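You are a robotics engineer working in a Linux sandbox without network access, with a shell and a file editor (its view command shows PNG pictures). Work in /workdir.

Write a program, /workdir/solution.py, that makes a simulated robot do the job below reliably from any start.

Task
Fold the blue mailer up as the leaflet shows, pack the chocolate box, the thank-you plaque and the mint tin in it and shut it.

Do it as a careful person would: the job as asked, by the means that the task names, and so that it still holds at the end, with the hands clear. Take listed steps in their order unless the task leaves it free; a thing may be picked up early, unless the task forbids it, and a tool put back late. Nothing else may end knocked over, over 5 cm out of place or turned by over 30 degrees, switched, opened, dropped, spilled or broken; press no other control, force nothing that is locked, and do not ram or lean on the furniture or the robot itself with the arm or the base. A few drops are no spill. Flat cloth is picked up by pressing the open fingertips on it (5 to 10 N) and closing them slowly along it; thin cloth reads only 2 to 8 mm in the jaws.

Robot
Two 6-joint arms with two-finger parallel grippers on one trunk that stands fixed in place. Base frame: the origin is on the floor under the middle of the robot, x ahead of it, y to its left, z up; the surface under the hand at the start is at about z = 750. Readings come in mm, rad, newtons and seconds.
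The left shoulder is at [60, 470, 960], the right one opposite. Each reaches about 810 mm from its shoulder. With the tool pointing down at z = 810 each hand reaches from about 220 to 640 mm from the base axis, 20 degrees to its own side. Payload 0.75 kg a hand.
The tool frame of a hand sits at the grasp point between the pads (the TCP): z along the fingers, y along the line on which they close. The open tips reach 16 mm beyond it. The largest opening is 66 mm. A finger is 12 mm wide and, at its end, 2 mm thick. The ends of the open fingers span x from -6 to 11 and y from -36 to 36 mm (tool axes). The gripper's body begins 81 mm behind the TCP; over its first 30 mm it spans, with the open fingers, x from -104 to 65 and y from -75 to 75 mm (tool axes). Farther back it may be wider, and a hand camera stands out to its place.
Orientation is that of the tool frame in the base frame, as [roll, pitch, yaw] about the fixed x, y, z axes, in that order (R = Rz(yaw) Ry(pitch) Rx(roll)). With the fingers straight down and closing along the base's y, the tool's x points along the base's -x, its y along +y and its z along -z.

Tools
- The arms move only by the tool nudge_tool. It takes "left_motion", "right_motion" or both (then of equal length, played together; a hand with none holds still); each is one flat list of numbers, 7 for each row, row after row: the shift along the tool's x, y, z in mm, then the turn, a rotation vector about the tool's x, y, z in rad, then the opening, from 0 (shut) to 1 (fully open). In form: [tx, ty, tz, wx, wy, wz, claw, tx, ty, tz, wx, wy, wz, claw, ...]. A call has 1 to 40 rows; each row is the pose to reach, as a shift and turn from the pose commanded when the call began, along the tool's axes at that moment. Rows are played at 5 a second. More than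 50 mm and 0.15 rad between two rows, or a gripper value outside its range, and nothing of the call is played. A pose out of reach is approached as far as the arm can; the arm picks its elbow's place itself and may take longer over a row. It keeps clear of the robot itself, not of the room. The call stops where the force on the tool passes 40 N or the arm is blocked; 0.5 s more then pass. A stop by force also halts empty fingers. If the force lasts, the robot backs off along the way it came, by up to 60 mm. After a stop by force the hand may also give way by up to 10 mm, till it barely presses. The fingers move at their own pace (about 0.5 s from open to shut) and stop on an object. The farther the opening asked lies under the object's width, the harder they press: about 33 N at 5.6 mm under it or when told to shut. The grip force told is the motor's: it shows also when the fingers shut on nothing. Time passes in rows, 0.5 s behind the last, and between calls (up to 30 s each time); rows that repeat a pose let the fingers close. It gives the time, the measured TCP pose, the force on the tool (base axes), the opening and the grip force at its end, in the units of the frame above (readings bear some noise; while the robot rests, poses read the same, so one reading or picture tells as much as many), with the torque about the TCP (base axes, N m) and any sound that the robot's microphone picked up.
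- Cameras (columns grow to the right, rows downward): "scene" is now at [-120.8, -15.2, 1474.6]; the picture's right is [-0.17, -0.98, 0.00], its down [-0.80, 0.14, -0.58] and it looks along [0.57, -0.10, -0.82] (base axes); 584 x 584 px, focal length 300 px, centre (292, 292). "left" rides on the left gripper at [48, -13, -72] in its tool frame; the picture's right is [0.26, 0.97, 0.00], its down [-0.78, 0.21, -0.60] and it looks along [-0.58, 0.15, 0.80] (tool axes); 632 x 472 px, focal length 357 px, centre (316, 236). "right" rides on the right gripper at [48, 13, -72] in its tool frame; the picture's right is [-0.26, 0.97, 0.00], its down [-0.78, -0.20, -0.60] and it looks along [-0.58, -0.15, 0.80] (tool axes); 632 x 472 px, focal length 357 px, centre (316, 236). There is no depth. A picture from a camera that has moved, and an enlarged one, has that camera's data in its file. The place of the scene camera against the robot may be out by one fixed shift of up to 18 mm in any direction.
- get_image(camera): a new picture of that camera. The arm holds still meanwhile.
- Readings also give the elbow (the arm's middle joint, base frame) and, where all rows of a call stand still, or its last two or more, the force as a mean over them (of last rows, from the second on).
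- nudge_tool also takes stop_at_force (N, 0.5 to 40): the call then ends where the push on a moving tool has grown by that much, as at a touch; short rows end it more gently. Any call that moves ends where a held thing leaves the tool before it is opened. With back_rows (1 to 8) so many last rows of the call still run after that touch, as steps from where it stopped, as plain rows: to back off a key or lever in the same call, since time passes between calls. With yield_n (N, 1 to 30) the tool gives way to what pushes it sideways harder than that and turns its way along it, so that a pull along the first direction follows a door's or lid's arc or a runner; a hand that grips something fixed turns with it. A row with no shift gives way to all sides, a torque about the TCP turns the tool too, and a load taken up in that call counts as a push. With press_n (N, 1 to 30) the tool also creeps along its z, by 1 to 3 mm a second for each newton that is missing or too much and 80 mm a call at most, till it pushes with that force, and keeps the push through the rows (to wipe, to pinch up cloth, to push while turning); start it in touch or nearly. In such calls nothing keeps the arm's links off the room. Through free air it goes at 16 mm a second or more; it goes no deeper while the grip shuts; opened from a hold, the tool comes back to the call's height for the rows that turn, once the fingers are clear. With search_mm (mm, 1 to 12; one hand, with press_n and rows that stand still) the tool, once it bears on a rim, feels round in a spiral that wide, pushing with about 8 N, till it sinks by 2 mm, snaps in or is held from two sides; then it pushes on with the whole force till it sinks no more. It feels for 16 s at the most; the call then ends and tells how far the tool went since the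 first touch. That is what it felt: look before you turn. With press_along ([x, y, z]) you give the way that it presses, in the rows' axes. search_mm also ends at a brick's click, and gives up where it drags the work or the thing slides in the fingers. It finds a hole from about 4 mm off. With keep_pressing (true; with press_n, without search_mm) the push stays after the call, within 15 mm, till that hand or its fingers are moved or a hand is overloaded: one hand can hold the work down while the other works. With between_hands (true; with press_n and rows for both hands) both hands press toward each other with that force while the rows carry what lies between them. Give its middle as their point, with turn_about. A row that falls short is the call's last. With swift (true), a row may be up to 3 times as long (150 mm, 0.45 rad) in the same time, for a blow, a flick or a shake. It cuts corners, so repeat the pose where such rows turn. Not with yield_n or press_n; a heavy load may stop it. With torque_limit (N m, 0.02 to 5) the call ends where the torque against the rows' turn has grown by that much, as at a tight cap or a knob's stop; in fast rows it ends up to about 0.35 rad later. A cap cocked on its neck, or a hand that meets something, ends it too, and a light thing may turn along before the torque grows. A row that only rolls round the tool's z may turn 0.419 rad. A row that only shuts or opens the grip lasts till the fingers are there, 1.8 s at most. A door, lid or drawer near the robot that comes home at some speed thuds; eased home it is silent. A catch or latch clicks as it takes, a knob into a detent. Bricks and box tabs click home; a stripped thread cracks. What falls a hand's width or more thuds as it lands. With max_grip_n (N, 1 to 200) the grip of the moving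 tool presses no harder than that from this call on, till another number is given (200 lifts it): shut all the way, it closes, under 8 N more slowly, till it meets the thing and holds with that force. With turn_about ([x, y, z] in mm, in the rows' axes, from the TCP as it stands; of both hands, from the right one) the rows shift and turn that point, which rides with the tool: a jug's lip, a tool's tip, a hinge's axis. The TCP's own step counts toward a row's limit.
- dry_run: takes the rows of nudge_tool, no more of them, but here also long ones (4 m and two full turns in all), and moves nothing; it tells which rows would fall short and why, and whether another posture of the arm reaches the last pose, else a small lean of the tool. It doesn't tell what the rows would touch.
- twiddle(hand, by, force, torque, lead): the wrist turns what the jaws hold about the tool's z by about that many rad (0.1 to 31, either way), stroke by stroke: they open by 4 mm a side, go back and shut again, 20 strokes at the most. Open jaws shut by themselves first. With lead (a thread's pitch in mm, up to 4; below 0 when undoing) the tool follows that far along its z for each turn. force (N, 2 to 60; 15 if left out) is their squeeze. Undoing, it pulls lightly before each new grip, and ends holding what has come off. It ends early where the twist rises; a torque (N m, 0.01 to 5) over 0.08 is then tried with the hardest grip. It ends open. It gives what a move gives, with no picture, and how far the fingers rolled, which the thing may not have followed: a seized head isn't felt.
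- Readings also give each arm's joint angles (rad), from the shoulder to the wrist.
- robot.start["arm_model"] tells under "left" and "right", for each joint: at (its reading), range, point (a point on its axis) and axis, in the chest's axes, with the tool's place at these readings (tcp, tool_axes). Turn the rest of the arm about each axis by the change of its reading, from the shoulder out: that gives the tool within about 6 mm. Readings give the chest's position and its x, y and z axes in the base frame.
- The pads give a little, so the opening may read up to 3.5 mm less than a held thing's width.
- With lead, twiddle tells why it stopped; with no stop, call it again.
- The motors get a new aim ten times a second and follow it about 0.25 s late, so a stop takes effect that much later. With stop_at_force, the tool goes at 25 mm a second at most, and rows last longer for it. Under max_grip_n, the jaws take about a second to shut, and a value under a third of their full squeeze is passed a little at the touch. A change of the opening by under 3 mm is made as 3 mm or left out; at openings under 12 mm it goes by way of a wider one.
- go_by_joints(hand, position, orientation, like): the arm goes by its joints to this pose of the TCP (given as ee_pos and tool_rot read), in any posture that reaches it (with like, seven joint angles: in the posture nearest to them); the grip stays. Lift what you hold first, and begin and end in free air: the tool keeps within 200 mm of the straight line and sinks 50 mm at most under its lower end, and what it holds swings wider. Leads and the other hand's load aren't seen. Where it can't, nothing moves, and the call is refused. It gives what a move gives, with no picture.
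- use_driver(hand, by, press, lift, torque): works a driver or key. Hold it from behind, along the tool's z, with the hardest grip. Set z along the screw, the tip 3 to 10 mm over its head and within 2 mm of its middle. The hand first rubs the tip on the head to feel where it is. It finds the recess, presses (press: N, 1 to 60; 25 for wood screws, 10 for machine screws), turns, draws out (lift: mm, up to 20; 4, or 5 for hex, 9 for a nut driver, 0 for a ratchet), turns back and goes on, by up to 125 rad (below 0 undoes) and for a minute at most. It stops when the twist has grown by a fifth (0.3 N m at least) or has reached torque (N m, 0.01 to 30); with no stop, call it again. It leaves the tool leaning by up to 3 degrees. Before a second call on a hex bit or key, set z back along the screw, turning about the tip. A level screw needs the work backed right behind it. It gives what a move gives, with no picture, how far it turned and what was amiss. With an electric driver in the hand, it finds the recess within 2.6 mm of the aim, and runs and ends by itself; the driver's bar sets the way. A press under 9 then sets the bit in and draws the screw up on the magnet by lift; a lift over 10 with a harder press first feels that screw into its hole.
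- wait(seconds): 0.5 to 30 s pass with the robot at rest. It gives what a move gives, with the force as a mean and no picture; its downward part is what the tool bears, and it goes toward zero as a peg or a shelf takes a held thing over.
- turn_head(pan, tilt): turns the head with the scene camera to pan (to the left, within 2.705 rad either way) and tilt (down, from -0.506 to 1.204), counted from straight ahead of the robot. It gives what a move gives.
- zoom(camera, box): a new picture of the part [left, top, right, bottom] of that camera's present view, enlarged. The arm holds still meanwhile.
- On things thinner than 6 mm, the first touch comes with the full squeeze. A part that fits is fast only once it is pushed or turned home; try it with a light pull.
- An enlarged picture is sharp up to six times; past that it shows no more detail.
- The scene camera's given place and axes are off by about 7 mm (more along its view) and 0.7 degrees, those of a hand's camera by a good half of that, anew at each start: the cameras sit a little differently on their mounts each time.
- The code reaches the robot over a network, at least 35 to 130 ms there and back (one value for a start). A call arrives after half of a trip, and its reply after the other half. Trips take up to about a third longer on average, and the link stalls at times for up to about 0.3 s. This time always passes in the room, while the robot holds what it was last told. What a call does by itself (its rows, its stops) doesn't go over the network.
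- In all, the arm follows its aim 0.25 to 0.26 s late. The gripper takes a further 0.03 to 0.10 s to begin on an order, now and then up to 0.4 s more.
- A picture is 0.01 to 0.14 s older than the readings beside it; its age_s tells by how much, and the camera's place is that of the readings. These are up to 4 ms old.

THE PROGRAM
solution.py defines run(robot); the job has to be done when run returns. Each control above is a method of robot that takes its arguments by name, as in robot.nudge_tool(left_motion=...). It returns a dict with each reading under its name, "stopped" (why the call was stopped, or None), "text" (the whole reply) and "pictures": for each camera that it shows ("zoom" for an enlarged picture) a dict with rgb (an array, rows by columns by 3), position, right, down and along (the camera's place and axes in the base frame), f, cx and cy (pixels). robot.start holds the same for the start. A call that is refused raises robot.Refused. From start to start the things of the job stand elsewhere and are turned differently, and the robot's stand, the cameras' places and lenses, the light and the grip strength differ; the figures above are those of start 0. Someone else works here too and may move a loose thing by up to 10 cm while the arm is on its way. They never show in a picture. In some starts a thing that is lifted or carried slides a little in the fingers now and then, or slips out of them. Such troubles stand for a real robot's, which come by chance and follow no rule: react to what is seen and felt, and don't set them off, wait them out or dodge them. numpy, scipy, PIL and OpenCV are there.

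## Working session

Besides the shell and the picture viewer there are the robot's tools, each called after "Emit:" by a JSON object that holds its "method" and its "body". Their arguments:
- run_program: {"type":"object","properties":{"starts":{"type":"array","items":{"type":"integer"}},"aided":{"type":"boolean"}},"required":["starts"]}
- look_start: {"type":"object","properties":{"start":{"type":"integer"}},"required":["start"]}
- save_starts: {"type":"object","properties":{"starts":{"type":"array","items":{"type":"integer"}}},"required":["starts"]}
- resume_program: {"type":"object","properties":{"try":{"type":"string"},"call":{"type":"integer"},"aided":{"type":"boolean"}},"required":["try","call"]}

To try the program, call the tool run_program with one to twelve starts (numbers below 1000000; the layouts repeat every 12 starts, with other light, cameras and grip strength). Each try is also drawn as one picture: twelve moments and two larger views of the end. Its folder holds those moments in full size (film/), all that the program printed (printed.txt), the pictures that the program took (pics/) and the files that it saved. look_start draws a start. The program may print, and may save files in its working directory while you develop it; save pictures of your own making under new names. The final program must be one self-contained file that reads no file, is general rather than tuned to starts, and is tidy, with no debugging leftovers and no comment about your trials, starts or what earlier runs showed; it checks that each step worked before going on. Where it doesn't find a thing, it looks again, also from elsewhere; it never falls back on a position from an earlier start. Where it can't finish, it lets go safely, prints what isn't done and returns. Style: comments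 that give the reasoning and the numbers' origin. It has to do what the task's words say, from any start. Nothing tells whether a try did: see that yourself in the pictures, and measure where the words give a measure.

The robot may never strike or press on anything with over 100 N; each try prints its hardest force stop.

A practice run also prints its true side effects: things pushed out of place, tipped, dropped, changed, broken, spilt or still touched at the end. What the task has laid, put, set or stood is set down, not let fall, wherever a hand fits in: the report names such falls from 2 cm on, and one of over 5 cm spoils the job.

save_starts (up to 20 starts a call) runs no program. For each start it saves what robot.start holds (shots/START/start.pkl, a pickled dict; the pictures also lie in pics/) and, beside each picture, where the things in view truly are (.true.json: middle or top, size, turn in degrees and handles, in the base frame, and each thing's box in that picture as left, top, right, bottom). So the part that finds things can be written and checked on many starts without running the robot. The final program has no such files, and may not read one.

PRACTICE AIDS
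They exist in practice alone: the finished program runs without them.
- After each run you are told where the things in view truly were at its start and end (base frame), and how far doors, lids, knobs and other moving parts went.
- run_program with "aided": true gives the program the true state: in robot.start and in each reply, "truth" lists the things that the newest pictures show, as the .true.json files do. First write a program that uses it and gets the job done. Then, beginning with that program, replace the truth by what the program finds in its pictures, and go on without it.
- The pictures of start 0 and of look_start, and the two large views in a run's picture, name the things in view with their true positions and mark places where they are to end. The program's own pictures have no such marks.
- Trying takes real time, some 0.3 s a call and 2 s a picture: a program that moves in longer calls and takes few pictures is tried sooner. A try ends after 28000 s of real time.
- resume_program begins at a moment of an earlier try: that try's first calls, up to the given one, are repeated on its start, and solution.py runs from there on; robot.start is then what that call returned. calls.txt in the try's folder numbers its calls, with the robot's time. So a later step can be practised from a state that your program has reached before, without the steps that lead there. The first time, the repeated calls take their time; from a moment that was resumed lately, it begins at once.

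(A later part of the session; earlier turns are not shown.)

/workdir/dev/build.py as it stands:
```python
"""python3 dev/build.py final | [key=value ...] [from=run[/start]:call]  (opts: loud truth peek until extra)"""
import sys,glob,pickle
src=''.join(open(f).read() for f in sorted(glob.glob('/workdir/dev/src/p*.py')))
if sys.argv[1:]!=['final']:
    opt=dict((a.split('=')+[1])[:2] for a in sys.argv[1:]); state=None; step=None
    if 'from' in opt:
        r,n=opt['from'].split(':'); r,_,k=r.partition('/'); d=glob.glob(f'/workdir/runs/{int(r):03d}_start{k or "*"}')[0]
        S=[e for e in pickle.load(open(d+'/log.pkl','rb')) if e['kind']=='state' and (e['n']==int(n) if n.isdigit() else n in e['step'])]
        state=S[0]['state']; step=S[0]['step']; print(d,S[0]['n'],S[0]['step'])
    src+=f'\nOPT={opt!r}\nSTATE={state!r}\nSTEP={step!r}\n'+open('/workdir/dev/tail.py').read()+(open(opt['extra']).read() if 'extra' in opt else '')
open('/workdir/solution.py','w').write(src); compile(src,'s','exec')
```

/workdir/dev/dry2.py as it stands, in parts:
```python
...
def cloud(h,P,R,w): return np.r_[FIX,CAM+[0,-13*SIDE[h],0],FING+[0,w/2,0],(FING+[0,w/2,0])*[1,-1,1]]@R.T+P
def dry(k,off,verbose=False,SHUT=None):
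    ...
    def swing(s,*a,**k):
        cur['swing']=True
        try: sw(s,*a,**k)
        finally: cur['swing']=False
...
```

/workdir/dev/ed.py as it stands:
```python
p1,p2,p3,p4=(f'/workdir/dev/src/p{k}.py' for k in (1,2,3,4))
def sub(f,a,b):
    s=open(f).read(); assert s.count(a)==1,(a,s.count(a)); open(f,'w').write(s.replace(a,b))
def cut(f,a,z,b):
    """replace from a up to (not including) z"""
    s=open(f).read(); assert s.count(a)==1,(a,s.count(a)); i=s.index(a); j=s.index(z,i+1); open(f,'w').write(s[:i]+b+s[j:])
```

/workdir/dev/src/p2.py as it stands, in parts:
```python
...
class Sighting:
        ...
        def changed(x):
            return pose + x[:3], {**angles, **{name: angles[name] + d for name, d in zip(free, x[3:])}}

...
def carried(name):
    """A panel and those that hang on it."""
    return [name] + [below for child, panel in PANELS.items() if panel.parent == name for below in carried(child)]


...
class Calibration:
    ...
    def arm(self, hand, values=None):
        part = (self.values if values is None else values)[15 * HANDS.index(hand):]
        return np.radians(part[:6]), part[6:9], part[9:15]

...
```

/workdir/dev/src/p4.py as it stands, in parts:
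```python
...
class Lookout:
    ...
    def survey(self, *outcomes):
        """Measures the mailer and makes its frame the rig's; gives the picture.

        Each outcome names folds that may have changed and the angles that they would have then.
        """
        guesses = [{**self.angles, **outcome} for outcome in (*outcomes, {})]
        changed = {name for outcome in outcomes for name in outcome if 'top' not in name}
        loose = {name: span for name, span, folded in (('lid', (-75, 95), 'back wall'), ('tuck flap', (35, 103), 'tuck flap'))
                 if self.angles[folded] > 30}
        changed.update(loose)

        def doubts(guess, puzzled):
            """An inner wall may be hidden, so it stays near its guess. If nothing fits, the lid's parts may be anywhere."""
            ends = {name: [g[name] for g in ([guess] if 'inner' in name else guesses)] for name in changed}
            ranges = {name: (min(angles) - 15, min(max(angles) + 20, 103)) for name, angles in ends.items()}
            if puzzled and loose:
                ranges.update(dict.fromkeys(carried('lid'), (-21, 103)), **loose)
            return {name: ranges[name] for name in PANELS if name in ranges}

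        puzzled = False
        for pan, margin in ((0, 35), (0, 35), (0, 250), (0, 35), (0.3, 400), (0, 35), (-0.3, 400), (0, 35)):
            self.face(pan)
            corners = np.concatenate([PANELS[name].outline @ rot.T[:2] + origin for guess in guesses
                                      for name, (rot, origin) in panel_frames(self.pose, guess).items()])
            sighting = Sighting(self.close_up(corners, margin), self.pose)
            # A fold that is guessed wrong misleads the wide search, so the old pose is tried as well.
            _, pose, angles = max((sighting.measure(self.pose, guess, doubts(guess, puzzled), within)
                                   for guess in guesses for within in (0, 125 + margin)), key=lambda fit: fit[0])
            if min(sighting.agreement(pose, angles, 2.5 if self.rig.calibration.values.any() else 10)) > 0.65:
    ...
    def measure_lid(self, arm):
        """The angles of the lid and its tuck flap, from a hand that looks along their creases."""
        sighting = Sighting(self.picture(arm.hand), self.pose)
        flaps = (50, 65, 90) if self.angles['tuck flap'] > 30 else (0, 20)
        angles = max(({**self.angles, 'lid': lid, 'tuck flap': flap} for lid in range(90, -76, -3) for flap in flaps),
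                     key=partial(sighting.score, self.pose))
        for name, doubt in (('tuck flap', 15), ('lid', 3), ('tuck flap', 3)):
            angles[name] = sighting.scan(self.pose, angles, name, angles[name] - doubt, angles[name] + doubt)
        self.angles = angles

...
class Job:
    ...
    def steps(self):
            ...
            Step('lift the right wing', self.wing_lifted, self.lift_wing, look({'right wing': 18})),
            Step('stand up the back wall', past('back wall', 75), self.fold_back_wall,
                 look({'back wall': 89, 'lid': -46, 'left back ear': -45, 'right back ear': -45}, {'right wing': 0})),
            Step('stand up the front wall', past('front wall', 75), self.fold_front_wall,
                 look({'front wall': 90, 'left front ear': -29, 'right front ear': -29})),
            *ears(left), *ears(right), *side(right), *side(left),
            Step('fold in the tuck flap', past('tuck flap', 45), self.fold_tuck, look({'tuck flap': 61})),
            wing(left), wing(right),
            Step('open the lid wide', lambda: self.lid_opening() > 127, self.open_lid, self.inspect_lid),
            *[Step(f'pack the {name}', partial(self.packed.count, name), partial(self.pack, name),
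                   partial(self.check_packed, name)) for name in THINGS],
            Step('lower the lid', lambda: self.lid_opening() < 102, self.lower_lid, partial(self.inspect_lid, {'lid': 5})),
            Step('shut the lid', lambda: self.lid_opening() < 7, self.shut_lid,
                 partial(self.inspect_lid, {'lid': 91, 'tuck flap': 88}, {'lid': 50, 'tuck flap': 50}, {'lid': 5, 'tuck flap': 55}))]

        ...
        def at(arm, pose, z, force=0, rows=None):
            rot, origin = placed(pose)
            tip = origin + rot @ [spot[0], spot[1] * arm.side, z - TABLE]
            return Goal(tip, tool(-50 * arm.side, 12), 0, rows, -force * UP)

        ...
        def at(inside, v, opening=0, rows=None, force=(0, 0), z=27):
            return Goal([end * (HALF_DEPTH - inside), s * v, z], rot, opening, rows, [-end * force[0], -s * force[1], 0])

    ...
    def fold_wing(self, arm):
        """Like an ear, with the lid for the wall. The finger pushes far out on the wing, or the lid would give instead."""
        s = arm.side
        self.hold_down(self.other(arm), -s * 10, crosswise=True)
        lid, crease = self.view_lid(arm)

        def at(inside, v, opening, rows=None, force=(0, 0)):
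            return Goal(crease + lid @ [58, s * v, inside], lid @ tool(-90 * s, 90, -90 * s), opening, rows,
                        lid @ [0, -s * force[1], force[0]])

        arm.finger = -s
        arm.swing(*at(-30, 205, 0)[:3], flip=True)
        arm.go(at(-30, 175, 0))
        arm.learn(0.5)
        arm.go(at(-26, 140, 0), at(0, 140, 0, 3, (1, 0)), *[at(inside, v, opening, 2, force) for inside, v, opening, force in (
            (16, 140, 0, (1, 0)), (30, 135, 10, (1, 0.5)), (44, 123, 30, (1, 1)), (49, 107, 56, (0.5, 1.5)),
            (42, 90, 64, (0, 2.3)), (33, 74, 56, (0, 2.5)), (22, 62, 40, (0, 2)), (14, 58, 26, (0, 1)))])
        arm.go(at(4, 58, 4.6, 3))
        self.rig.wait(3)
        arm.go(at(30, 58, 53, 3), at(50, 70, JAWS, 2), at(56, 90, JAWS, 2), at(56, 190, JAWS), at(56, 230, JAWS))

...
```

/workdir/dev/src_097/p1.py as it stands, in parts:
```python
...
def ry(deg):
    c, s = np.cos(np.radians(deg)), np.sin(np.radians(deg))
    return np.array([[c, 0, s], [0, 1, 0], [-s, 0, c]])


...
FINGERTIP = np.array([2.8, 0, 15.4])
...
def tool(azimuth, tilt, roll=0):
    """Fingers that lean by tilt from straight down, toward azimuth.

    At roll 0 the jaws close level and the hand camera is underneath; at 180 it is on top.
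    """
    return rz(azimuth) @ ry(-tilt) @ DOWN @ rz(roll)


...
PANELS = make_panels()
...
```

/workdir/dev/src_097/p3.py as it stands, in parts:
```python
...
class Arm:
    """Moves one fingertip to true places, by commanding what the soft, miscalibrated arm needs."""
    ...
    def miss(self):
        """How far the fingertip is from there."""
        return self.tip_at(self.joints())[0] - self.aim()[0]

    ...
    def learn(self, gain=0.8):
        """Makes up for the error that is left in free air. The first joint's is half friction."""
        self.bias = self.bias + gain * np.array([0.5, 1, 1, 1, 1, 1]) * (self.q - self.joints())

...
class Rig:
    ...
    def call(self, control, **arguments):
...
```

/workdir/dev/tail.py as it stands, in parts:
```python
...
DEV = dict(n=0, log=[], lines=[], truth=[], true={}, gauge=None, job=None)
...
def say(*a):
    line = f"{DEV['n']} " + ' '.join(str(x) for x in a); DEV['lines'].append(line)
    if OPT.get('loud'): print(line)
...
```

View /tmp/m.png

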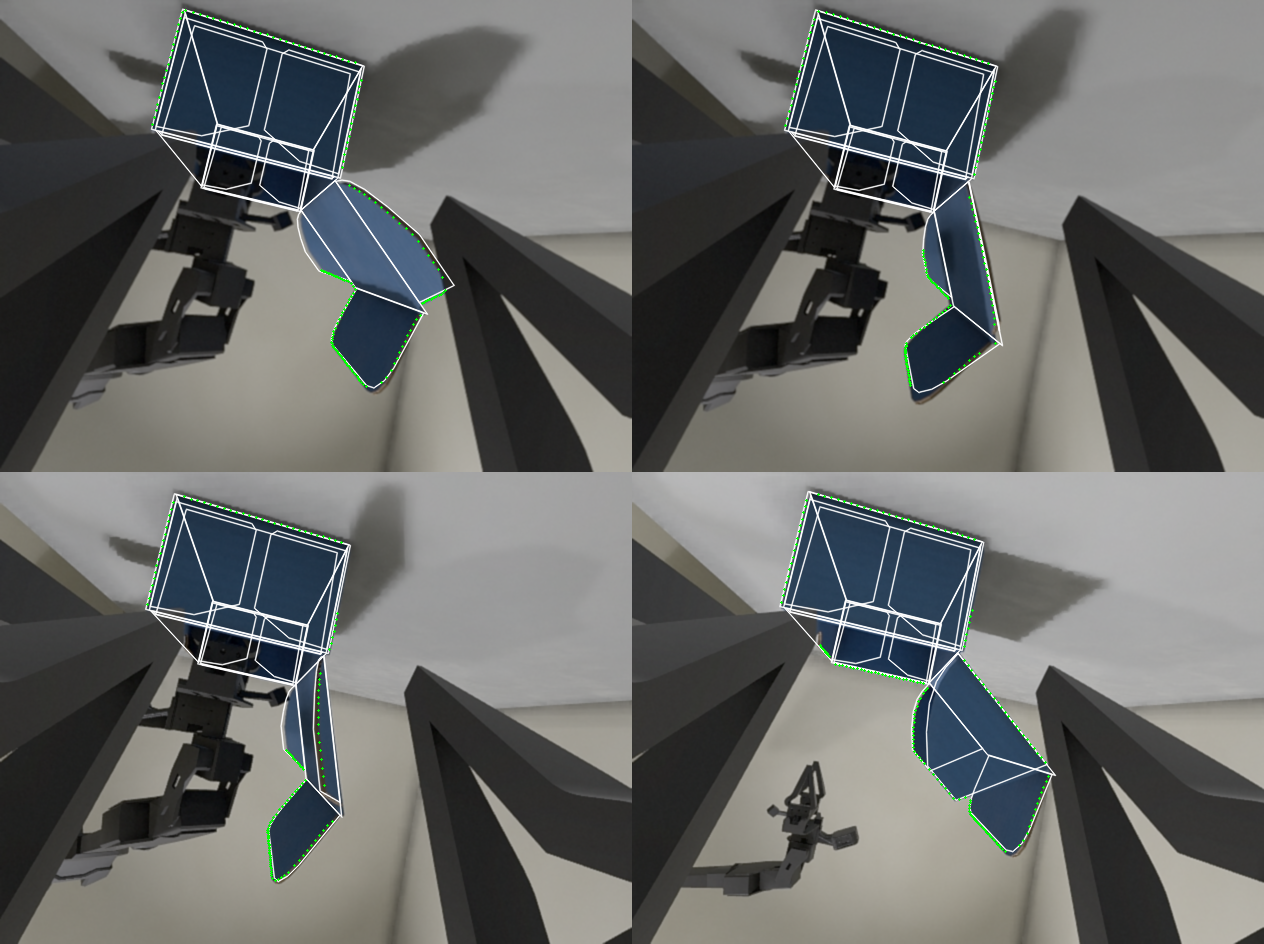

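```bash
cd /workdir; python3 - <<'E'
exec(open('dev/ed.py').read())
cut(p4,"""        loose = {name: span for name, span, folded""","""        puzzled = False
""","""        # Once folded, the lid and its flap shift whenever something touches them.
        loose = {name: limits for name, limits, fold in (('lid', (-75, 95), 'back wall'), ('tuck flap', (35, 103), 'tuck flap'))
                 if self.angles[fold] > 25}
        changed.update(loose)

        def doubts(guess, puzzled):
            \"\"\"An inner wall may be hidden, so it stays near its guess. If nothing fits, the lid's parts may be anywhere.\"\"\"
            ends = {name: [g[name] for g in ([guess] if 'inner' in name else guesses)] for name in changed}
            ranges = {name: np.clip((min(angles) - 15, max(angles) + 20), *loose.get(name, (-90, 103)))
                      for name, angles in ends.items()}
            if puzzled and loose:
                ranges.update(dict.fromkeys(carried('lid'), (-21, 103)), **loose)
            return {name: ranges[name] for name in PANELS if name in ranges}

""")
sub(p4,"if self.angles['tuck flap'] > 30 else (0, 20)","if self.angles['tuck flap'] > 25 else (0, 20)")
sub(p4,"self.open_lid, self.inspect_lid),","self.open_lid, partial(self.inspect_lid, {'lid': -50})),")
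E
cat > dev/x_wing.py <<'E'

_go = Arm.go
def go(self, *goals, **o):
    if len(goals) == 10 and goals[0].opening == 0 and goals[2].rows == 2:
        for g in goals:
            _go(self, g, **o); DEV['peeking'] = 1; self.rig.call('get_image', camera='scene'); self.rig.call('get_image', camera='left'); DEV['peeking'] = 0
            say(np.round(g.tip), self.miss().round(1), {k: DEV['true'].get(k) for k in ('lid', 'left wing', 'tuck flap', 'back wall')})
    else: _go(self, *goals, **o)
Arm.go = go
E
python3 dev/build.py loud extra=dev/x_wing.py "from=98/42:left wing" "until=right wing"
```

```text
/workdir/runs/098_start42 382 fold in the left wing
```

Emit:
{"method": "resume_program", "body": {"try": "098_start42", "call": 382, "aided": true}}

```text
start 42: the program ran to its end; ended at 947 s after 97 calls; force stops 0; side effects: gift box is still touched; picture: runs/101_start42/film.png
truly, at the start (base frame, mm): blue mailer middle [312.0, -76.0, 751.0], turned -124.0 degrees; chocolate box middle [328.0, 365.0, 758.0], turned -64.0 degrees; blue mailer inside top [315.0, -78.0, 753.0], turned -124.0 degrees; thank-you plaque middle [291.0, -387.0, 758.0], turned -89.0 degrees; mint tin middle [378.0, -366.0, 758.0], turned -100.0 degrees; blue mailer left outer wall middle [389.0, 36.0, 751.0], turned to -0.0 degrees (shut 90.0, open 0.0); blue mailer left front ear middle [303.0, 75.0, 751.0], turned to -0.0 degrees (shut 90.0, open 0.0); blue mailer left wall top middle [412.0, 70.0, 751.0], turned to 0.0 degrees (shut 90.0, open 0.0); blue mailer left back ear middle [456.0, -29.0, 751.0], turned to 0.0 degrees (shut 90.0, open 0.0); blue mailer left inner wall middle [434.0, 103.0, 751.0], turned to 0.0 degrees (shut 90.0, open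 0.0); blue mailer front wall middle [234.0, -23.0, 751.0], turned to -0.0 degrees (shut 90.0, open 0.0); blue mailer back wall middle [390.0, -129.0, 751.0], turned to -0.0 degrees (shut 90.0, open 0.0); blue mailer right lid wing middle [401.0, -276.0, 751.0], turned to 0.0 degrees (shut 90.0, open 0.0); blue mailer right back ear middle [321.0, -228.0, 751.0], turned to 0.0 degrees (shut 90.0, open 0.0); blue mailer left lid wing middle [530.0, -86.0, 751.0], turned to 0.0 degrees (shut 90.0, open 0.0); blue mailer lid middle [466.0, -181.0, 751.0], turned to -0.0 degrees (shut 90.0, open 0.0)
truly, at the end (base frame, mm): blue mailer middle [400.0, -23.0, 751.0], turned -90.0 degrees; chocolate box middle [326.0, 475.0, 758.0], turned -90.0 degrees; blue mailer inside top [404.0, -23.0, 753.0], turned -90.0 degrees; thank-you plaque middle [305.0, -477.0, 758.0], turned -88.0 degrees; mint tin middle [423.0, -479.0, 758.0], turned -89.0 degrees; blue mailer front wall middle [343.0, -22.0, 789.0], turned to 89.6 degrees (shut 90.0, open 0.0); blue mailer back wall middle [456.0, -23.0, 789.0], turned to 90.3 degrees (shut 90.0, open 0.0); blue mailer right inner wall middle [399.0, -114.0, 790.0], turned to 91.7 degrees (shut 90.0, open 0.0); blue mailer right front ear middle [368.0, -118.0, 788.0], turned to 89.5 degrees (shut 90.0, open 0.0); blue mailer right outer wall middle [399.0, -121.0, 789.0], turned to 89.6 degrees (shut 90.0, open 0.0); blue mailer right wall top middle [399.0, -118.0, 827.0], turned to 87.8 degrees (shut 90.0, open 0.0); blue mailer left inner wall middle [401.0, 69.0, 790.0], turned to 89.5 degrees (shut 90.0, open 0.0); blue mailer left front ear middle [369.0, 73.0, 788.0], turned to 89.5 degrees (shut 90.0, open 0.0); blue mailer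 left outer wall middle [401.0, 76.0, 789.0], turned to 89.6 degrees (shut 90.0, open 0.0); blue mailer left wall top middle [401.0, 72.0, 827.0], turned to 90.0 degrees (shut 90.0, open 0.0); blue mailer lid middle [478.0, -23.0, 877.0], turned to -23.4 degrees (shut 90.0, open 0.0)
truly, parts that move: blue mailer left outer wall turns from 90 (shut) to 0 (open) degrees: -0 at the start, -0 to 89.6 on the way, 89.6 at the end; blue mailer left front ear turns from 90 (shut) to 0 (open) degrees: -0 at the start, -0 to 89.5 on the way, 89.5 at the end; blue mailer left wall top turns from 90 (shut) to 0 (open) degrees: 0 at the start, 0 to 90.3 on the way, 90 at the end; blue mailer left back ear turns from 90 (shut) to 0 (open) degrees: 0 at the start, 0 to 0 on the way, 0 at the end; blue mailer left inner wall turns from 90 (shut) to 0 (open) degrees: 0 at the start, 0 to 89.5 on the way, 89.5 at the end; blue mailer front wall turns from 90 (shut) to 0 (open) degrees: -0 at the start, -0 to 89.6 on the way, 89.6 at the end; blue mailer back wall turns from 90 (shut) to 0 (open) degrees: -0 at the start, -0 to 91 on the way, 90.3 at the end; blue mailer right lid wing turns from 90 (shut) to 0 (open) degrees: 0 at the start, 0 to 12.6 on the way, 12.6 at the end
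  0.  -0.4] 
403   side view lid=-48/-47 tf=61/61 rw=13 lbe=84 lw=-2
408 [117. 140.  96.] [-2.3 -0.2 -5.3] {'lid': -46.9, 'left wing': -1.5, 'tuck flap': 60.8, 'back wall': 89.2}
411 [100. 140. 115.] [-2.4 -0.1 -2.6] {'lid': -41.9, 'left wing': 3.8, 'tuck flap': 60.8, 'back wall': 89.5}
414 [ 89. 140. 127.] [-2.9 -0.4 -5.8] {'lid': -36.0, 'left wing': 11.3, 'tuck flap': 60.8, 'back wall': 89.6}
417 [ 80. 135. 137.] [-0.5  1.  -4.1] {'lid': -33.7, 'left wing': 21.7, 'tuck flap': 60.8, 'back wall': 89.9}
420 [ 70. 123. 148.] [ 1.1  2.1 -1.2] {'lid': -27.2, 'left wing': 32.9, 'tuck flap': 60.8, 'back wall': 90.6}
423 [ 67. 107. 152.] [2.5 4.  1. ] {'lid': -20.3, 'left wing': 40.0, 'tuck flap': 60.8, 'back wall': 91.0}
426 [ 71.  90. 146.] [ 5.5  6.3 -0.9] {'lid': -11.1, 'left wing': 24.5, 'tuck flap': 60.8, 'back wall': 91.0}
429 [ 78.  74. 140.] [11.3 11.4 -2.1] {'lid': -22.6, 'left wing': 28.0, 'tuck flap': 60.8, 'back wall': 91.0}
432 [ 85.  62. 131.] [ 2.9  2.  -2.8] {'lid': -13.5, 'left wing': 28.5, 'tuck flap': 60.8, 'back wall': 91.0}
435 [ 90.  58. 126.] [ 2.8  1.1 -2.2] {'lid': -18.0, 'left wing': 28.0, 'tuck flap': 60.8, 'back wall': 91.0}
439   at [398.5 -23.3  -0.7] err [-0.5  0.1 -0.1] lid=-23/-18 lw=32/18 
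439 FOLD IN THE LEFT WING t=909
443   side view lid=-18/-18 tf=53/61 rw=13 lbe=84 lw=18
448 [ 99. 140. 123.] [-1.5 -1.5 -3.1] {'lid': -18.0, 'left wing': 18.4, 'tuck flap': 60.8, 'back wall': 90.7}
451 [ 74. 140. 131.] [-4.7 -3.6 -2.7] {'lid': -18.0, 'left wing': 18.4, 'tuck flap': 60.8, 'back wall': 90.7}
454 [ 59. 140. 136.] [-3.6 -1.4 -2.6] {'lid': -18.0, 'left wing': 22.7, 'tuck flap': 60.8, 'back wall': 90.7}
457 [ 46. 135. 141.] [-2.9  0.2 -2.8] {'lid': -16.3, 'left wing': 35.1, 'tuck flap': 60.8, 'back wall': 90.7}
460 [ 33. 123. 145.] [-5.3 -0.9 -3.1] {'lid': -13.4, 'left wing': 54.2, 'tuck flap': 60.8, 'back wall': 90.8}
463 [ 28. 107. 147.] [-3.5 -2.4 -1.5] {'lid': -17.0, 'left wing': 73.1, 'tuck flap': 60.8, 'back wall': 90.9}
466 [ 34.  90. 144.] [-4.5 -5.7 -0.6] {'lid': -20.6, 'left wing': 94.8, 'tuck flap': 60.8, 'back wall': 90.6}
469 [ 43.  74. 142.] [-4.5 -3.8 -1.4] {'lid': -23.0, 'left wing': 113.7, 'tuck flap': 49.0, 'back wall': 90.3}
472 [ 53.  62. 138.] [-3.1 -2.4 -0.7] {'lid': -26.8, 'left wing': 130.8, 'tuck flap': 49.0, 'back wall': 89.8}
475 [ 61.  58. 136.] [-0.9 -1.1 -1.1] {'lid': -25.4, 'left wing': 145.1, 'tuck flap': 49.1, 'back wall': 89.9}
479   at [398.8 -23.3  -1. ] err [-0.3 -0.3 -0.2] lid=-25/-23 lw=97/99
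```

```bash
cd /workdir; cat > dev/wingsim.py <<'E'
import numpy as np
D=np.pi/180
def edge(x): return np.interp(x,[0.6,2.6,6,14.6,28.6,47,78,100],[0,13,24,37,51,65,65,0])
def sim(path,x0,dw,dv,dx,kl,mu=0.,trace=False):
    """finger on springs; returns (wing max, slip margin, lid max)"""
    P=np.array(path,float); th=de=0.; thmax=0; slip=99; demax=0
    for a,b in zip(P[:-1],P[1:]):
        for s in np.linspace(0,1,5)[1:]:
            w,v,Fw,Fv=a+s*(b-a); F=np.zeros(2)
            for it in range(400):
                ww=w+dw+4*(Fw-F[0]); vv=v+dv-87-3*(Fv-F[1]); x=x0+dx
                wl=ww*np.cos(de)-x*np.sin(de); xl=x*np.cos(de)+ww*np.sin(de)
                th=max(np.arctan2(wl,vv),0); r=np.hypot(wl,vv); T=th/D
                f=0.137e3*D*min(T,.45*T+6)/max(r,8)
                F+=0.05*(f*np.array([np.cos(th),np.sin(th)])-F)
                de+=0.05*(np.clip((F[0]*xl)/(0.137e3*kl),-.3,1.2)-de)
            slip=min(slip,edge(xl+5)-r) if th<110*D else slip; thmax=max(thmax,th/D); demax=max(demax,de/D)
        if trace: print(b[:2],round(th/D),round(de/D),round(r),round(float(edge(xl+5))),F.round(1))
    return thmax,slip,demax
old=[(-26,140,0,0),(0,140,1,0),(16,140,1,0),(30,135,1,.5),(44,123,1,1),(49,107,.5,1.5),(42,90,0,2.3),(33,74,0,2.5)]
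if __name__=='__main__':
    for dw in (0,-4,-8): print(dw); sim(old,58,dw,0,0,1.2,trace=True)
E
python3 dev/wingsim.py
```

```text
0
[  0. 140.] 2 2 53 65 [0.1 0. ]
[ 16. 140.] 10 9 54 65 [0.4 0.1]
[ 30. 135.] 19 15 50 65 [0.7 0.2]
[ 44. 123.] 25 24 38 65 [1.  0.5]
[ 49. 107.] 10 36 16 63 [1.4 0.2]
[42. 90.] 52 26 11 65 [1.2 3.6]
[33. 74.] 105 -12 49 65 [-0.7  2.5]
-4
[  0. 140.] 0 0 53 65 [0. 0.]
[ 16. 140.] 8 7 54 65 [0.3 0. ]
[ 30. 135.] 16 13 49 65 [0.6 0.2]
[ 44. 123.] 22 23 37 65 [1.  0.4]
[ 49. 107.] 9 34 16 65 [1.3 0.2]
[42. 90.] 6 29 4 65 [1.5 2.4]
[33. 74.] 106 -13 46 65 [-0.8  2.7]
-8
[  0. 140.] 0 0 53 65 [0. 0.]
[ 16. 140.] 6 5 53 65 [0.3 0. ]
[ 30. 135.] 13 12 48 65 [0.6 0.1]
[ 44. 123.] 20 22 36 65 [0.9 0.3]
[ 49. 107.] 9 31 16 65 [1.3 0.2]
[42. 90.] 4 27 1 65 [1.2 1.7]
[33. 74.] 106 -14 43 65 [-0.8  2.9]
```

```bash
cd /workdir; cat > /tmp/a.py <<'E'
import sys; sys.path.insert(0,'dev')
import numpy as np, itertools
from wingsim import edge,old,D
def vsim(path,x0,S):
    dw,dv,dx,kl=S.T; P=np.array(path,float); n=len(dw); th=np.zeros(n); de=th.copy(); slip=th+99; F=np.zeros((2,n)); rmin=th+99; demax=th.copy(); out=[]
    for a,b in zip(P[:-1],P[1:]):
        for s in (.33,.67,1):
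            w,v,Fw,Fv=a+s*(b-a)
            for it in range(90):
                ww=w+dw+4*(Fw-F[0]); vv=v+dv-87-3*(Fv-F[1]); x=x0+dx
                wl=ww*np.cos(de)-x*np.sin(de); xl=x*np.cos(de)+ww*np.sin(de)
                th=np.maximum(np.arctan2(wl,vv),0); r=np.hypot(wl,vv); T=th/D
                f=0.137e3*D*np.minimum(T,.45*T+6)/np.maximum(r,8)
                F+=0.08*(f*np.array([np.cos(th),np.sin(th)])-F)
                de+=0.08*(np.clip((F[0]*xl)/(0.137e3*kl),-.3,1.2)-de)
            slip=np.where(th<110*D,np.minimum(slip,edge(xl+5)-r),slip); rmin=np.minimum(rmin,r); demax=np.maximum(demax,de/D)
        out.append((th[0]/D,de[0]/D,r[0]))
    return rmin,slip,demax,np.round(out)
S=np.array([(6,0,0,1.3)]+list(itertools.product((0,11),(-4,4),(-4,4),(1.1,2.2))),float)
def rep(path,x0):
    r,s,d,o=vsim(path,x0,S); print(x0,'rmin',r[0].round(),r.min().round(),'slip',s[0].round(),s.min().round(),'lid',d[0].round(),d.max().round(),o[1:].astype(int).tolist())
for x0 in (58,48,42,36): rep(old,x0)
new=[(-26,136,0,0),(0,136,1,0),(16,136,1,0),(32,134,1,.3),(46,126,1,.7),(55,110,.7,1.4),(48,91,0,2.2),(35,75,0,2.5)]
for x0 in (58,48,42,36): rep(new,x0)
from scipy.optimize import minimize
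for x0 in (46,40,34):
    def path(z): return [(-26,z[0],0,0),(0,z[0],1,0),(16,z[0],1,0),(32,z[1],1,.3),(z[2],z[3],1,.8),(z[4],107,.5,1.5),(z[5],90,0,2.3),(33,74,0,2.5)]
    def cost(z):
        r,s,d,_=vsim(path(z),x0,S); return -min(r.min()-18,s.min())-0.05*(r.min()+s.min())
    z=minimize(cost,[136,132,44,122,50,42],method='Nelder-Mead',options=dict(maxfev=150,initial_simplex=np.r_[[[136,132,44,122,50,42]],[136,132,44,122,50,42]+4*np.eye(6)])).x
    print(z.round()); rep(path(z),x0)
E
python3 /tmp/a.py
```

```text
58 rmin 3.0 1.0 slip 10.0 -1.0 lid 39.0 45.0 [[14, 10, 55], [24, 15, 52], [33, 24, 42], [12, 39, 17], [86, 3, 44], [105, -10, 53]]
48 rmin 3.0 1.0 slip 9.0 0.0 lid 43.0 46.0 [[17, 9, 56], [28, 13, 54], [43, 18, 49], [35, 35, 24], [86, 3, 45], [105, -9, 50]]
42 rmin 44.0 1.0 slip 9.0 -1.0 lid 15.0 48.0 [[18, 8, 56], [30, 11, 55], [47, 14, 53], [65, 13, 48], [86, 2, 46], [105, -8, 49]]
36 rmin 46.0 1.0 slip 6.0 -6.0 lid 12.0 45.0 [[19, 7, 57], [32, 10, 57], [50, 12, 56], [67, 9, 52], [86, 2, 46], [106, -7, 48]]
58 rmin 5.0 1.0 slip 12.0 -8.0 lid 42.0 47.0 [[14, 11, 51], [25, 15, 52], [36, 21, 48], [19, 40, 22], [85, 4, 50], [104, -9, 53]]
48 rmin 49.0 2.0 slip 10.0 -4.0 lid 17.0 48.0 [[17, 10, 52], [30, 13, 55], [44, 16, 54], [64, 14, 53], [86, 2, 51], [104, -8, 51]]
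42 rmin 49.0 2.0 slip 7.0 -5.0 lid 13.0 45.0 [[19, 9, 52], [32, 12, 56], [47, 13, 58], [67, 10, 58], [86, 2, 52], [104, -7, 50]]
36 rmin 49.0 3.0 slip 4.0 -10.0 lid 11.0 46.0 [[20, 8, 53], [34, 10, 57], [49, 11, 60], [68, 8, 61], [86, 2, 52], [104, -6, 49]]
[136. 132.  45. 122.  50.  44.]
46 rmin 42.0 2.0 slip 12.0 -1.0 lid 19.0 47.0 [[17, 10, 52], [31, 13, 53], [46, 17, 50], [62, 17, 44], [86, 2, 47], [105, -9, 50]]
[138. 130.  41. 122.  51.  44.]
40 rmin 48.0 2.0 slip 10.0 -0.0 lid 15.0 50.0 [[19, 8, 55], [34, 12, 53], [46, 14, 51], [67, 10, 52], [87, 2, 48], [105, -8, 48]]
[138. 128.  38. 125.  48.  44.]
34 rmin 47.0 2.0 slip 6.0 -5.0 lid 12.0 45.0 [[20, 7, 55], [37, 11, 53], [44, 11, 53], [67, 9, 52], [87, 1, 49], [106, -7, 47]]
```

```bash
cd /workdir; python3 - <<'E'
exec(open('dev/ed.py').read())
sub(p4,'''        """Like an ear, with the lid for the wall. The finger pushes far out on the wing, or the lid would give instead."""
''','''        """Like an ear, with the lid for the wall.

        The finger pushes far out on the wing and near the lid's crease, or the lid would give way instead.
        """
''')
sub(p4,"crease + lid @ [58, s * v, inside]","crease + lid @ [42, s * v, inside]")
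sub(p4,"""        arm.swing(*at(-30, 205, 0)[:3], flip=True)
        arm.go(at(-30, 175, 0))
        arm.learn(0.5)
        arm.go(at(-26, 140, 0), at(0, 140, 0, 3, (1, 0)), *[at(inside, v, opening, 2, force) for inside, v, opening, force in (
            (16, 140, 0, (1, 0)), (30, 135, 10, (1, 0.5)), (44, 123, 30, (1, 1)), (49, 107, 56, (0.5, 1.5)),
            (42, 90, 64, (0, 2.3)),""","""        arm.swing(*at(-22, 205, 0)[:3], flip=True)
        arm.go(at(-22, 175, 0))
        arm.learn(0.7)
        arm.go(at(-22, 137, 0), at(0, 137, 0, 3, (1, 0)), *[at(inside, v, opening, 2, force) for inside, v, opening, force in (
            (16, 137, 0, (1, 0)), (31, 132, 10, (1, 0.5)), (43, 122, 30, (1, 1)), (49, 107, 56, (0.5, 1.5)),
            (42, 90, 64, (0, 2.3)),""")
E
python3 dev/dry2.py 0 -7 -7 -3 | grep -E "wing|undone"; python3 dev/dry2.py 0 12 7 8 | grep -E "wing|undone"
cat > /tmp/a.py <<'E'
exec(open('dev/dry2.py').read().split("def dry(")[0])
for lid in (-35,-47,-53):
  for s,h in ((1,'left'),(-1,'right')):
    R=ry(-90-lid); cr=np.array([56.5,0,76.3]); out=[]
    for w,v,o in ((-22,175,0),(-22,137,0),(42,90,64),(33,74,56),(4,58,4.6),(30,58,53),(50,70,66)):
        rot=R@tool(-90*s,90,-90*s); tip=cr+R@[42,s*v,w]; P=tip-rot@(FINGERTIP+[0,-s*o/2,0]); out.append(cloud(h,P,rot,o)[:,2].min().round())
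    print(lid,h,out)
E
python3 /tmp/a.py; python3 dev/build.py loud extra=dev/x_wing.py "from=98/42:left wing" "until=open the"
```

```text
0 [-7. -7. -3.] undone [] 380 calls 3702.0 rows 127 pics
calibrate                          dq 11 q5 23 span 596 hands 211 deck 79 ymax 506 swing 62 LIMl2- 14 LIMr2- 14
move the chocolate box out of the  dq 5 q5 43 span 483 hands 581 deck 196 ymax 587 swing 125
move the thank-you plaque out of t dq 8 q5 26 span 347 hands 705 deck 75 ymax 587 swing 123
move the mint tin out of the way   dq 8 q5 48 span 510 hands 596 deck 196 ymax 587 swing 125
lift the right wing                dq 17 q5 8 span 559 hands 77 deck 98 ymax 494 swing 39 LIMl2- 13 LIMl2+ 12 LIMr2- 16
stand up the back wall             dq 10 q5 11 span 511 hands 72 deck 33 ymax 487 swing 32 LIMr2- 18 LIMr6- 14
stand up the front wall            dq 9 q5 23 span 534 hands 24 deck 19 ymax 471 swing 9
fold in the left front ear         dq 8 q5 11 span 542 hands 55 deck 43 ymax 400 swing 70 LIMr2- 17
fold in the right front ear        dq 11 q5 11 span 586 hands 49 deck 12 ymax 451 swing 37 LIMl2- 13 LIMl2+ 5
raise the right side               dq 15 q5 11 span 585 LIMl2+ 8 hands 70 deck 123 ymax 495 LIMl2- 15 swing 44
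raise the left side                dq 15 q5 35 span 545 LIMl2- 18 hands 68 deck 131 ymax 441 swing 72
fold in the tuck flap              dq 8 q5 11 span 559 hands 121 deck 153 ymax 408 swing 38 LIMl2- 13 LIMl2+ 11
fold in the left wing              dq 8 q5 55 span 540 hands 63 deck 84 ymax 433 swing 18 LIMl2- 13 LIMl5- 17
fold in the right wing             dq 12 q5 11 span 582 hands 65 deck 85 ymax 494 LIMl5- 18 swing 18 LIMl2- 14 LIMl2+ 8 LIMr5- 15
pack the chocolate box             dq 13 q5 11 span 580 LIMl2+ 10 hands 17 deck 92 ymax 586 LIMl2- 13 swing 71
pack the thank-you plaque          dq 9 q5 26 span 568 hands 330 deck 76 ymax 586 swing 104 LIMr2- 17
pack the mint tin                  dq 9 q5 43 span 568 hands 330 deck 102 ymax 587 swing 104
lower the lid                      dq 10 q5 11 span 496 hands 435 deck 71 ymax 522 swing 61 LIMl5- 17
shut the lid                       dq 9 q5 11 span 538 hands 39 deck 111 ymax 528 swing 38 LIMl2- 13 LIMl2+ 9
0 [12.  7.  8.] undone [] 381 calls 3706.0 rows 127 pics
calibrate                          dq 11 q5 23 span 596 hands 211 deck 79 ymax 506 swing 62 LIMl2- 14 LIMr2- 14
move the chocolate box out of the  dq 5 q5 43 span 483 hands 581 deck 196 ymax 587 swing 125
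move the thank-you plaque out of t dq 8 q5 26 span 347 hands 705 deck 75 ymax 587 swing 123
move the mint tin out of the way   dq 8 q5 48 span 510 hands 596 deck 196 ymax 587 swing 125
lift the right wing                dq 14 q5 11 span 591 hands 74 deck 98 ymax 494 swing 39 LIMr2- 13 LIMr2+ 7 LIMl2- 14
stand up the back wall             dq 10 q5 14 span 547 hands 72 deck 38 ymax 471 swing 32 LIMr2- 13 LIMr2+ 11
stand up the front wall            dq 11 q5 14 span 534 hands 25 deck 29 ymax 454 swing 7
fold in the left front ear         dq 8 q5 11 span 566 hands 53 deck 8 ymax 409 swing 69 LIMr2- 13 LIMr2+ 11
fold in the right front ear        dq 13 q5 11 span 584 LIMr2- 14 hands 50 deck 81 ymax 441 swing 22 LIMl2- 13 LIMl2+ 6
raise the right side               dq 14 q5 11 span 583 LIMl2+ 9 hands 69 deck 143 ymax 479 LIMl2- 17 swing 50
raise the left side                dq 17 q5 27 span 539 hands 69 deck 118 ymax 454 swing 78
fold in the tuck flap              dq 10 q5 11 span 509 hands 121 deck 122 ymax 444 swing 36
fold in the left wing              dq 10 q5 46 span 558 hands 64 deck 101 ymax 461 swing 18 LIMr2- 14
fold in the right wing             dq 13 q5 11 span 584 LIMr2- 13 hands 63 deck 101 ymax 466 swing 17 LIMl2- 13 LIMl2+ 8 LIMr2+ 8 LIMr5- 11
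pack the chocolate box             dq 14 q5 11 span 582 LIMl2+ 10 hands 20 deck 100 ymax 586 LIMl2- 13 swing 75
pack the thank-you plaque          dq 12 q5 26 span 590 hands 319 deck 76 ymax 586 swing 106 LIMr2- 14 LIMr2+ 11
pack the mint tin                  dq 12 q5 47 span 590 hands 319 deck 149 ymax 587 swing 106 LIMr2- 13 LIMr2+ 12
lower the lid                      dq 10 q5 11 span 458 hands 451 deck 57 ymax 520 swing 60 LIMl5- 17
shut the lid                       dq 9 q5 11 span 581 hands 45 deck 115 ymax 527 swing 38 LIMl2- 14 LIMl2+ 12
-35 left [np.float64(42.0), np.float64(42.0), np.float64(60.0), np.float64(57.0), np.float64(55.0), np.float64(56.0), np.float64(64.0)]
-35 right [np.float64(42.0), np.float64(42.0), np.float64(60.0), np.float64(57.0), np.float64(55.0), np.float64(56.0), np.float64(64.0)]
-47 left [np.float64(23.0), np.float64(23.0), np.float64(46.0), np.float64(43.0), np.float64(40.0), np.float64(42.0), np.float64(51.0)]
-47 right [np.float64(23.0), np.float64(23.0), np.float64(46.0), np.float64(43.0), np.float64(40.0), np.float64(42.0), np.float64(51.0)]
-53 left [np.float64(14.0), np.float64(14.0), np.float64(40.0), np.float64(36.0), np.float64(33.0), np.float64(35.0), np.float64(46.0)]
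-53 right [np.float64(14.0), np.float64(14.0), np.float64(40.0), np.float64(36.0), np.float64(33.0), np.float64(35.0), np.float64(46.0)]
/workdir/runs/098_start42 382 fold in the left wing
```

Emit:
{"method": "resume_program", "body": {"try": "098_start42", "call": 382, "aided": true}}

```text
start 42: the program ran to its end; ended at 1250 s after 235 calls; force stops 0; side effects: none; picture: runs/102_start42/film.png
truly, at the start (base frame, mm): blue mailer middle [312.0, -76.0, 751.0], turned -124.0 degrees; chocolate box middle [328.0, 365.0, 758.0], turned -64.0 degrees; blue mailer inside top [315.0, -78.0, 753.0], turned -124.0 degrees; thank-you plaque middle [291.0, -387.0, 758.0], turned -89.0 degrees; mint tin middle [378.0, -366.0, 758.0], turned -100.0 degrees; blue mailer left outer wall middle [389.0, 36.0, 751.0], turned to -0.0 degrees (shut 90.0, open 0.0); blue mailer left front ear middle [303.0, 75.0, 751.0], turned to -0.0 degrees (shut 90.0, open 0.0); blue mailer left wall top middle [412.0, 70.0, 751.0], turned to 0.0 degrees (shut 90.0, open 0.0); blue mailer left back ear middle [456.0, -29.0, 751.0], turned to 0.0 degrees (shut 90.0, open 0.0); blue mailer left inner wall middle [434.0, 103.0, 751.0], turned to 0.0 degrees (shut 90.0, open 0.0); blue mailer front wall middle [234.0, -23.0, 751.0], turned to -0.0 degrees (shut 90.0, open 0.0); blue mailer back wall middle [390.0, -129.0, 751.0], turned to -0.0 degrees (shut 90.0, open 0.0); blue mailer right lid wing middle [401.0, -276.0, 751.0], turned to 0.0 degrees (shut 90.0, open 0.0); blue mailer right back ear middle [321.0, -228.0, 751.0], turned to 0.0 degrees (shut 90.0, open 0.0); blue mailer left lid wing middle [530.0, -86.0, 751.0], turned to 0.0 degrees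 (shut 90.0, open 0.0); blue mailer lid middle [466.0, -181.0, 751.0], turned to -0.0 degrees (shut 90.0, open 0.0)
truly, at the end (base frame, mm): blue mailer middle [397.0, 4.0, 751.0], turned -81.0 degrees; blue mailer left wall top middle [383.0, 98.0, 827.0], turned to 89.5 degrees (shut 90.0, open 0.0); blue mailer right wall top middle [412.0, -90.0, 827.0], turned to 87.4 degrees (shut 90.0, open 0.0); blue mailer left outer wall middle [382.0, 102.0, 789.0], turned to 89.6 degrees (shut 90.0, open 0.0); blue mailer left front ear middle [351.0, 94.0, 788.0], turned to 89.5 degrees (shut 90.0, open 0.0); blue mailer right front ear middle [380.0, -94.0, 788.0], turned to 89.5 degrees (shut 90.0, open 0.0); blue mailer left inner wall middle [383.0, 95.0, 790.0], turned to 90.0 degrees (shut 90.0, open 0.0); blue mailer left lid wing middle [387.0, 86.0, 797.0], turned to 98.8 degrees (shut 90.0, open 0.0); blue mailer right outer wall middle [412.0, -93.0, 789.0], turned to 89.6 degrees (shut 90.0, open 0.0); blue mailer right inner wall middle [411.0, -86.0, 790.0], turned to 92.0 degrees (shut 90.0, open 0.0); blue mailer right lid wing middle [412.0, -77.0, 797.0], turned to 99.1 degrees (shut 90.0, open 0.0)
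truly, parts that move: blue mailer left outer wall turns from 90 (shut) to 0 (open) degrees: -0 at the start, -0 to 89.6 on the way, 89.6 at the end; blue mailer left front ear turns from 90 (shut) to 0 (open) degrees: -0 at the start, -0 to 89.6 on the way, 89.5 at the end; blue mailer left wall top turns from 90 (shut) to 0 (open) degrees: 0 at the start, 0 to 90.3 on the way, 89.5 at the end; blue mailer left back ear turns from 90 (shut) to 0 (open) degrees: 0 at the start, 0 to 89.6 on the way, 89.5 at the end; blue mailer left inner wall turns from 90 (shut) to 0 (open) degrees: 0 at the start, 0 to 90 on the way, 90 at the end; blue mailer front wall turns from 90 (shut) to 0 (open) degrees: -0 at the start, -0 to 89.7 on the way, 89.3 at the end; blue mailer back wall turns from 90 (shut) to 0 (open) degrees: -0 at the start, -0 to 91 on the way, 91 at the end; blue mailer right lid wing turns from 90 (shut) to 0 (open) degrees: 0 at the start, 0 to 172 on the way, 99.1 at the end
1   at [397.6 -24.1   0.7] err [-0.4 -0.8  0.3] 
457   side view lid=-48/-48 tf=63/60 rw=12 lw=99
462 [ 102. -137.   88.] [-1.9  0.8 -1.3] {'lid': -47.6, 'left wing': 99.3, 'tuck flap': 60.4, 'back wall': 89.8}
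465 [  88. -137.  104.] [-2.   1.6 -2. ] {'lid': -47.6, 'left wing': 99.3, 'tuck flap': 60.4, 'back wall': 89.8}
468 [  77. -137.  116.] [-1.8  1.7 -2.1] {'lid': -47.6, 'left wing': 99.3, 'tuck flap': 60.4, 'back wall': 89.8}
471 [  67. -132.  127.] [-1.8  0.7 -1.5] {'lid': -47.6, 'left wing': 99.3, 'tuck flap': 60.4, 'back wall': 89.8}
474 [  59. -122.  136.] [-1.5 -1.5 -1.4] {'lid': -47.6, 'left wing': 99.3, 'tuck flap': 60.4, 'back wall': 90.0}
477 [  55. -107.  141.] [-0.3 -0.2 -0.3] {'lid': -47.6, 'left wing': 99.3, 'tuck flap': 60.4, 'back wall': 90.3}
480 [ 60. -90. 136.] [-1.7  2.4 -0.9] {'lid': -41.6, 'left wing': 99.3, 'tuck flap': 60.4, 'back wall': 90.3}
483 [ 66. -74. 129.] [-0.1  2.1 -1.4] {'lid': -45.7, 'left wing': 99.3, 'tuck flap': 60.4, 'back wall': 90.3}
486 [ 73. -62. 121.] [-1.5  2.5 -2.8] {'lid': -49.4, 'left wing': 99.3, 'tuck flap': 60.4, 'back wall': 90.0}
489 [ 78. -58. 115.] [-1.6  1.2 -2.4] {'lid': -51.8, 'left wing': 99.3, 'tuck flap': 60.4, 'back wall': 89.6}
494   at [397.9 -24.7   0.6] err [-0.8 -1.   0.1] lid=-50 rw=97 
498   side view lid=-48/-52 tf=61/60 rw=154 lw=99
498 PACK THE CHOCOLATE BOX t=990
500   at [397.7 -23.8   0.4] err [-0.7 -0.3 -0.1] 
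509   at [378.4  -0.8   0. ] err [-0.1 -0.5  0.3] 
523   at [378.2  -0.8  -0. ] err [-0.4 -0.5  0.3] 
531   at [379.3  -1.3   0.4] err [-0.3 -0.3  0.1] 
532 PACK THE THANK-YOU PLAQUE t=1062
533   at [379.3  -1.3   0.3] err [-0.2 -0.4  0. ] 
544   at [379.3  -1.1   0.3] err [-0.4 -0.1  0.1] 
552   at [382.2  -1.    0.2] err [-0.3 -0.4 -0.1] 
553 PACK THE MINT TIN t=1095
554   at [382.1  -1.    0.2] err [-0.5 -0.4 -0.1] 
556   find mint tin [ 418. -476.   90.] err [-0.5  3.6 -0. ]
559   find mint tin [ 418. -476.   90.] err [-0.5  3.7 -0.2]
565   at [382.2  -1.1   0.2] err [ 0.  -0.3 -0.1] 
573   at [382.2  -1.    0.2] err [-0.3 -0.4 -0. ] 
574 LOWER THE LID t=1128
575   at [382.1  -1.    0.2] err [-0.4 -0.4 -0.1] 
580   side view lid=-45/-45 tf=60/60 rw=100 lw=99
588   at [393.6   0.9   0.3] err [-0.4 -0.7 -0.1] lid=13/12 
592   side view lid=12/12 tf=61/58 rw=99 lw=99
592 SHUT THE LID t=1174
593   at [393.7   0.7   0.3] err [-0.3 -0.8 -0.1] 
608   at [396.2   4.1   8.4] err [-0.4  0.5  0. ] lid=41 tf=80 
612   side view lid=87/91 tf=90/58 rw=99 lw=99
617 DONE
617 DONE
```

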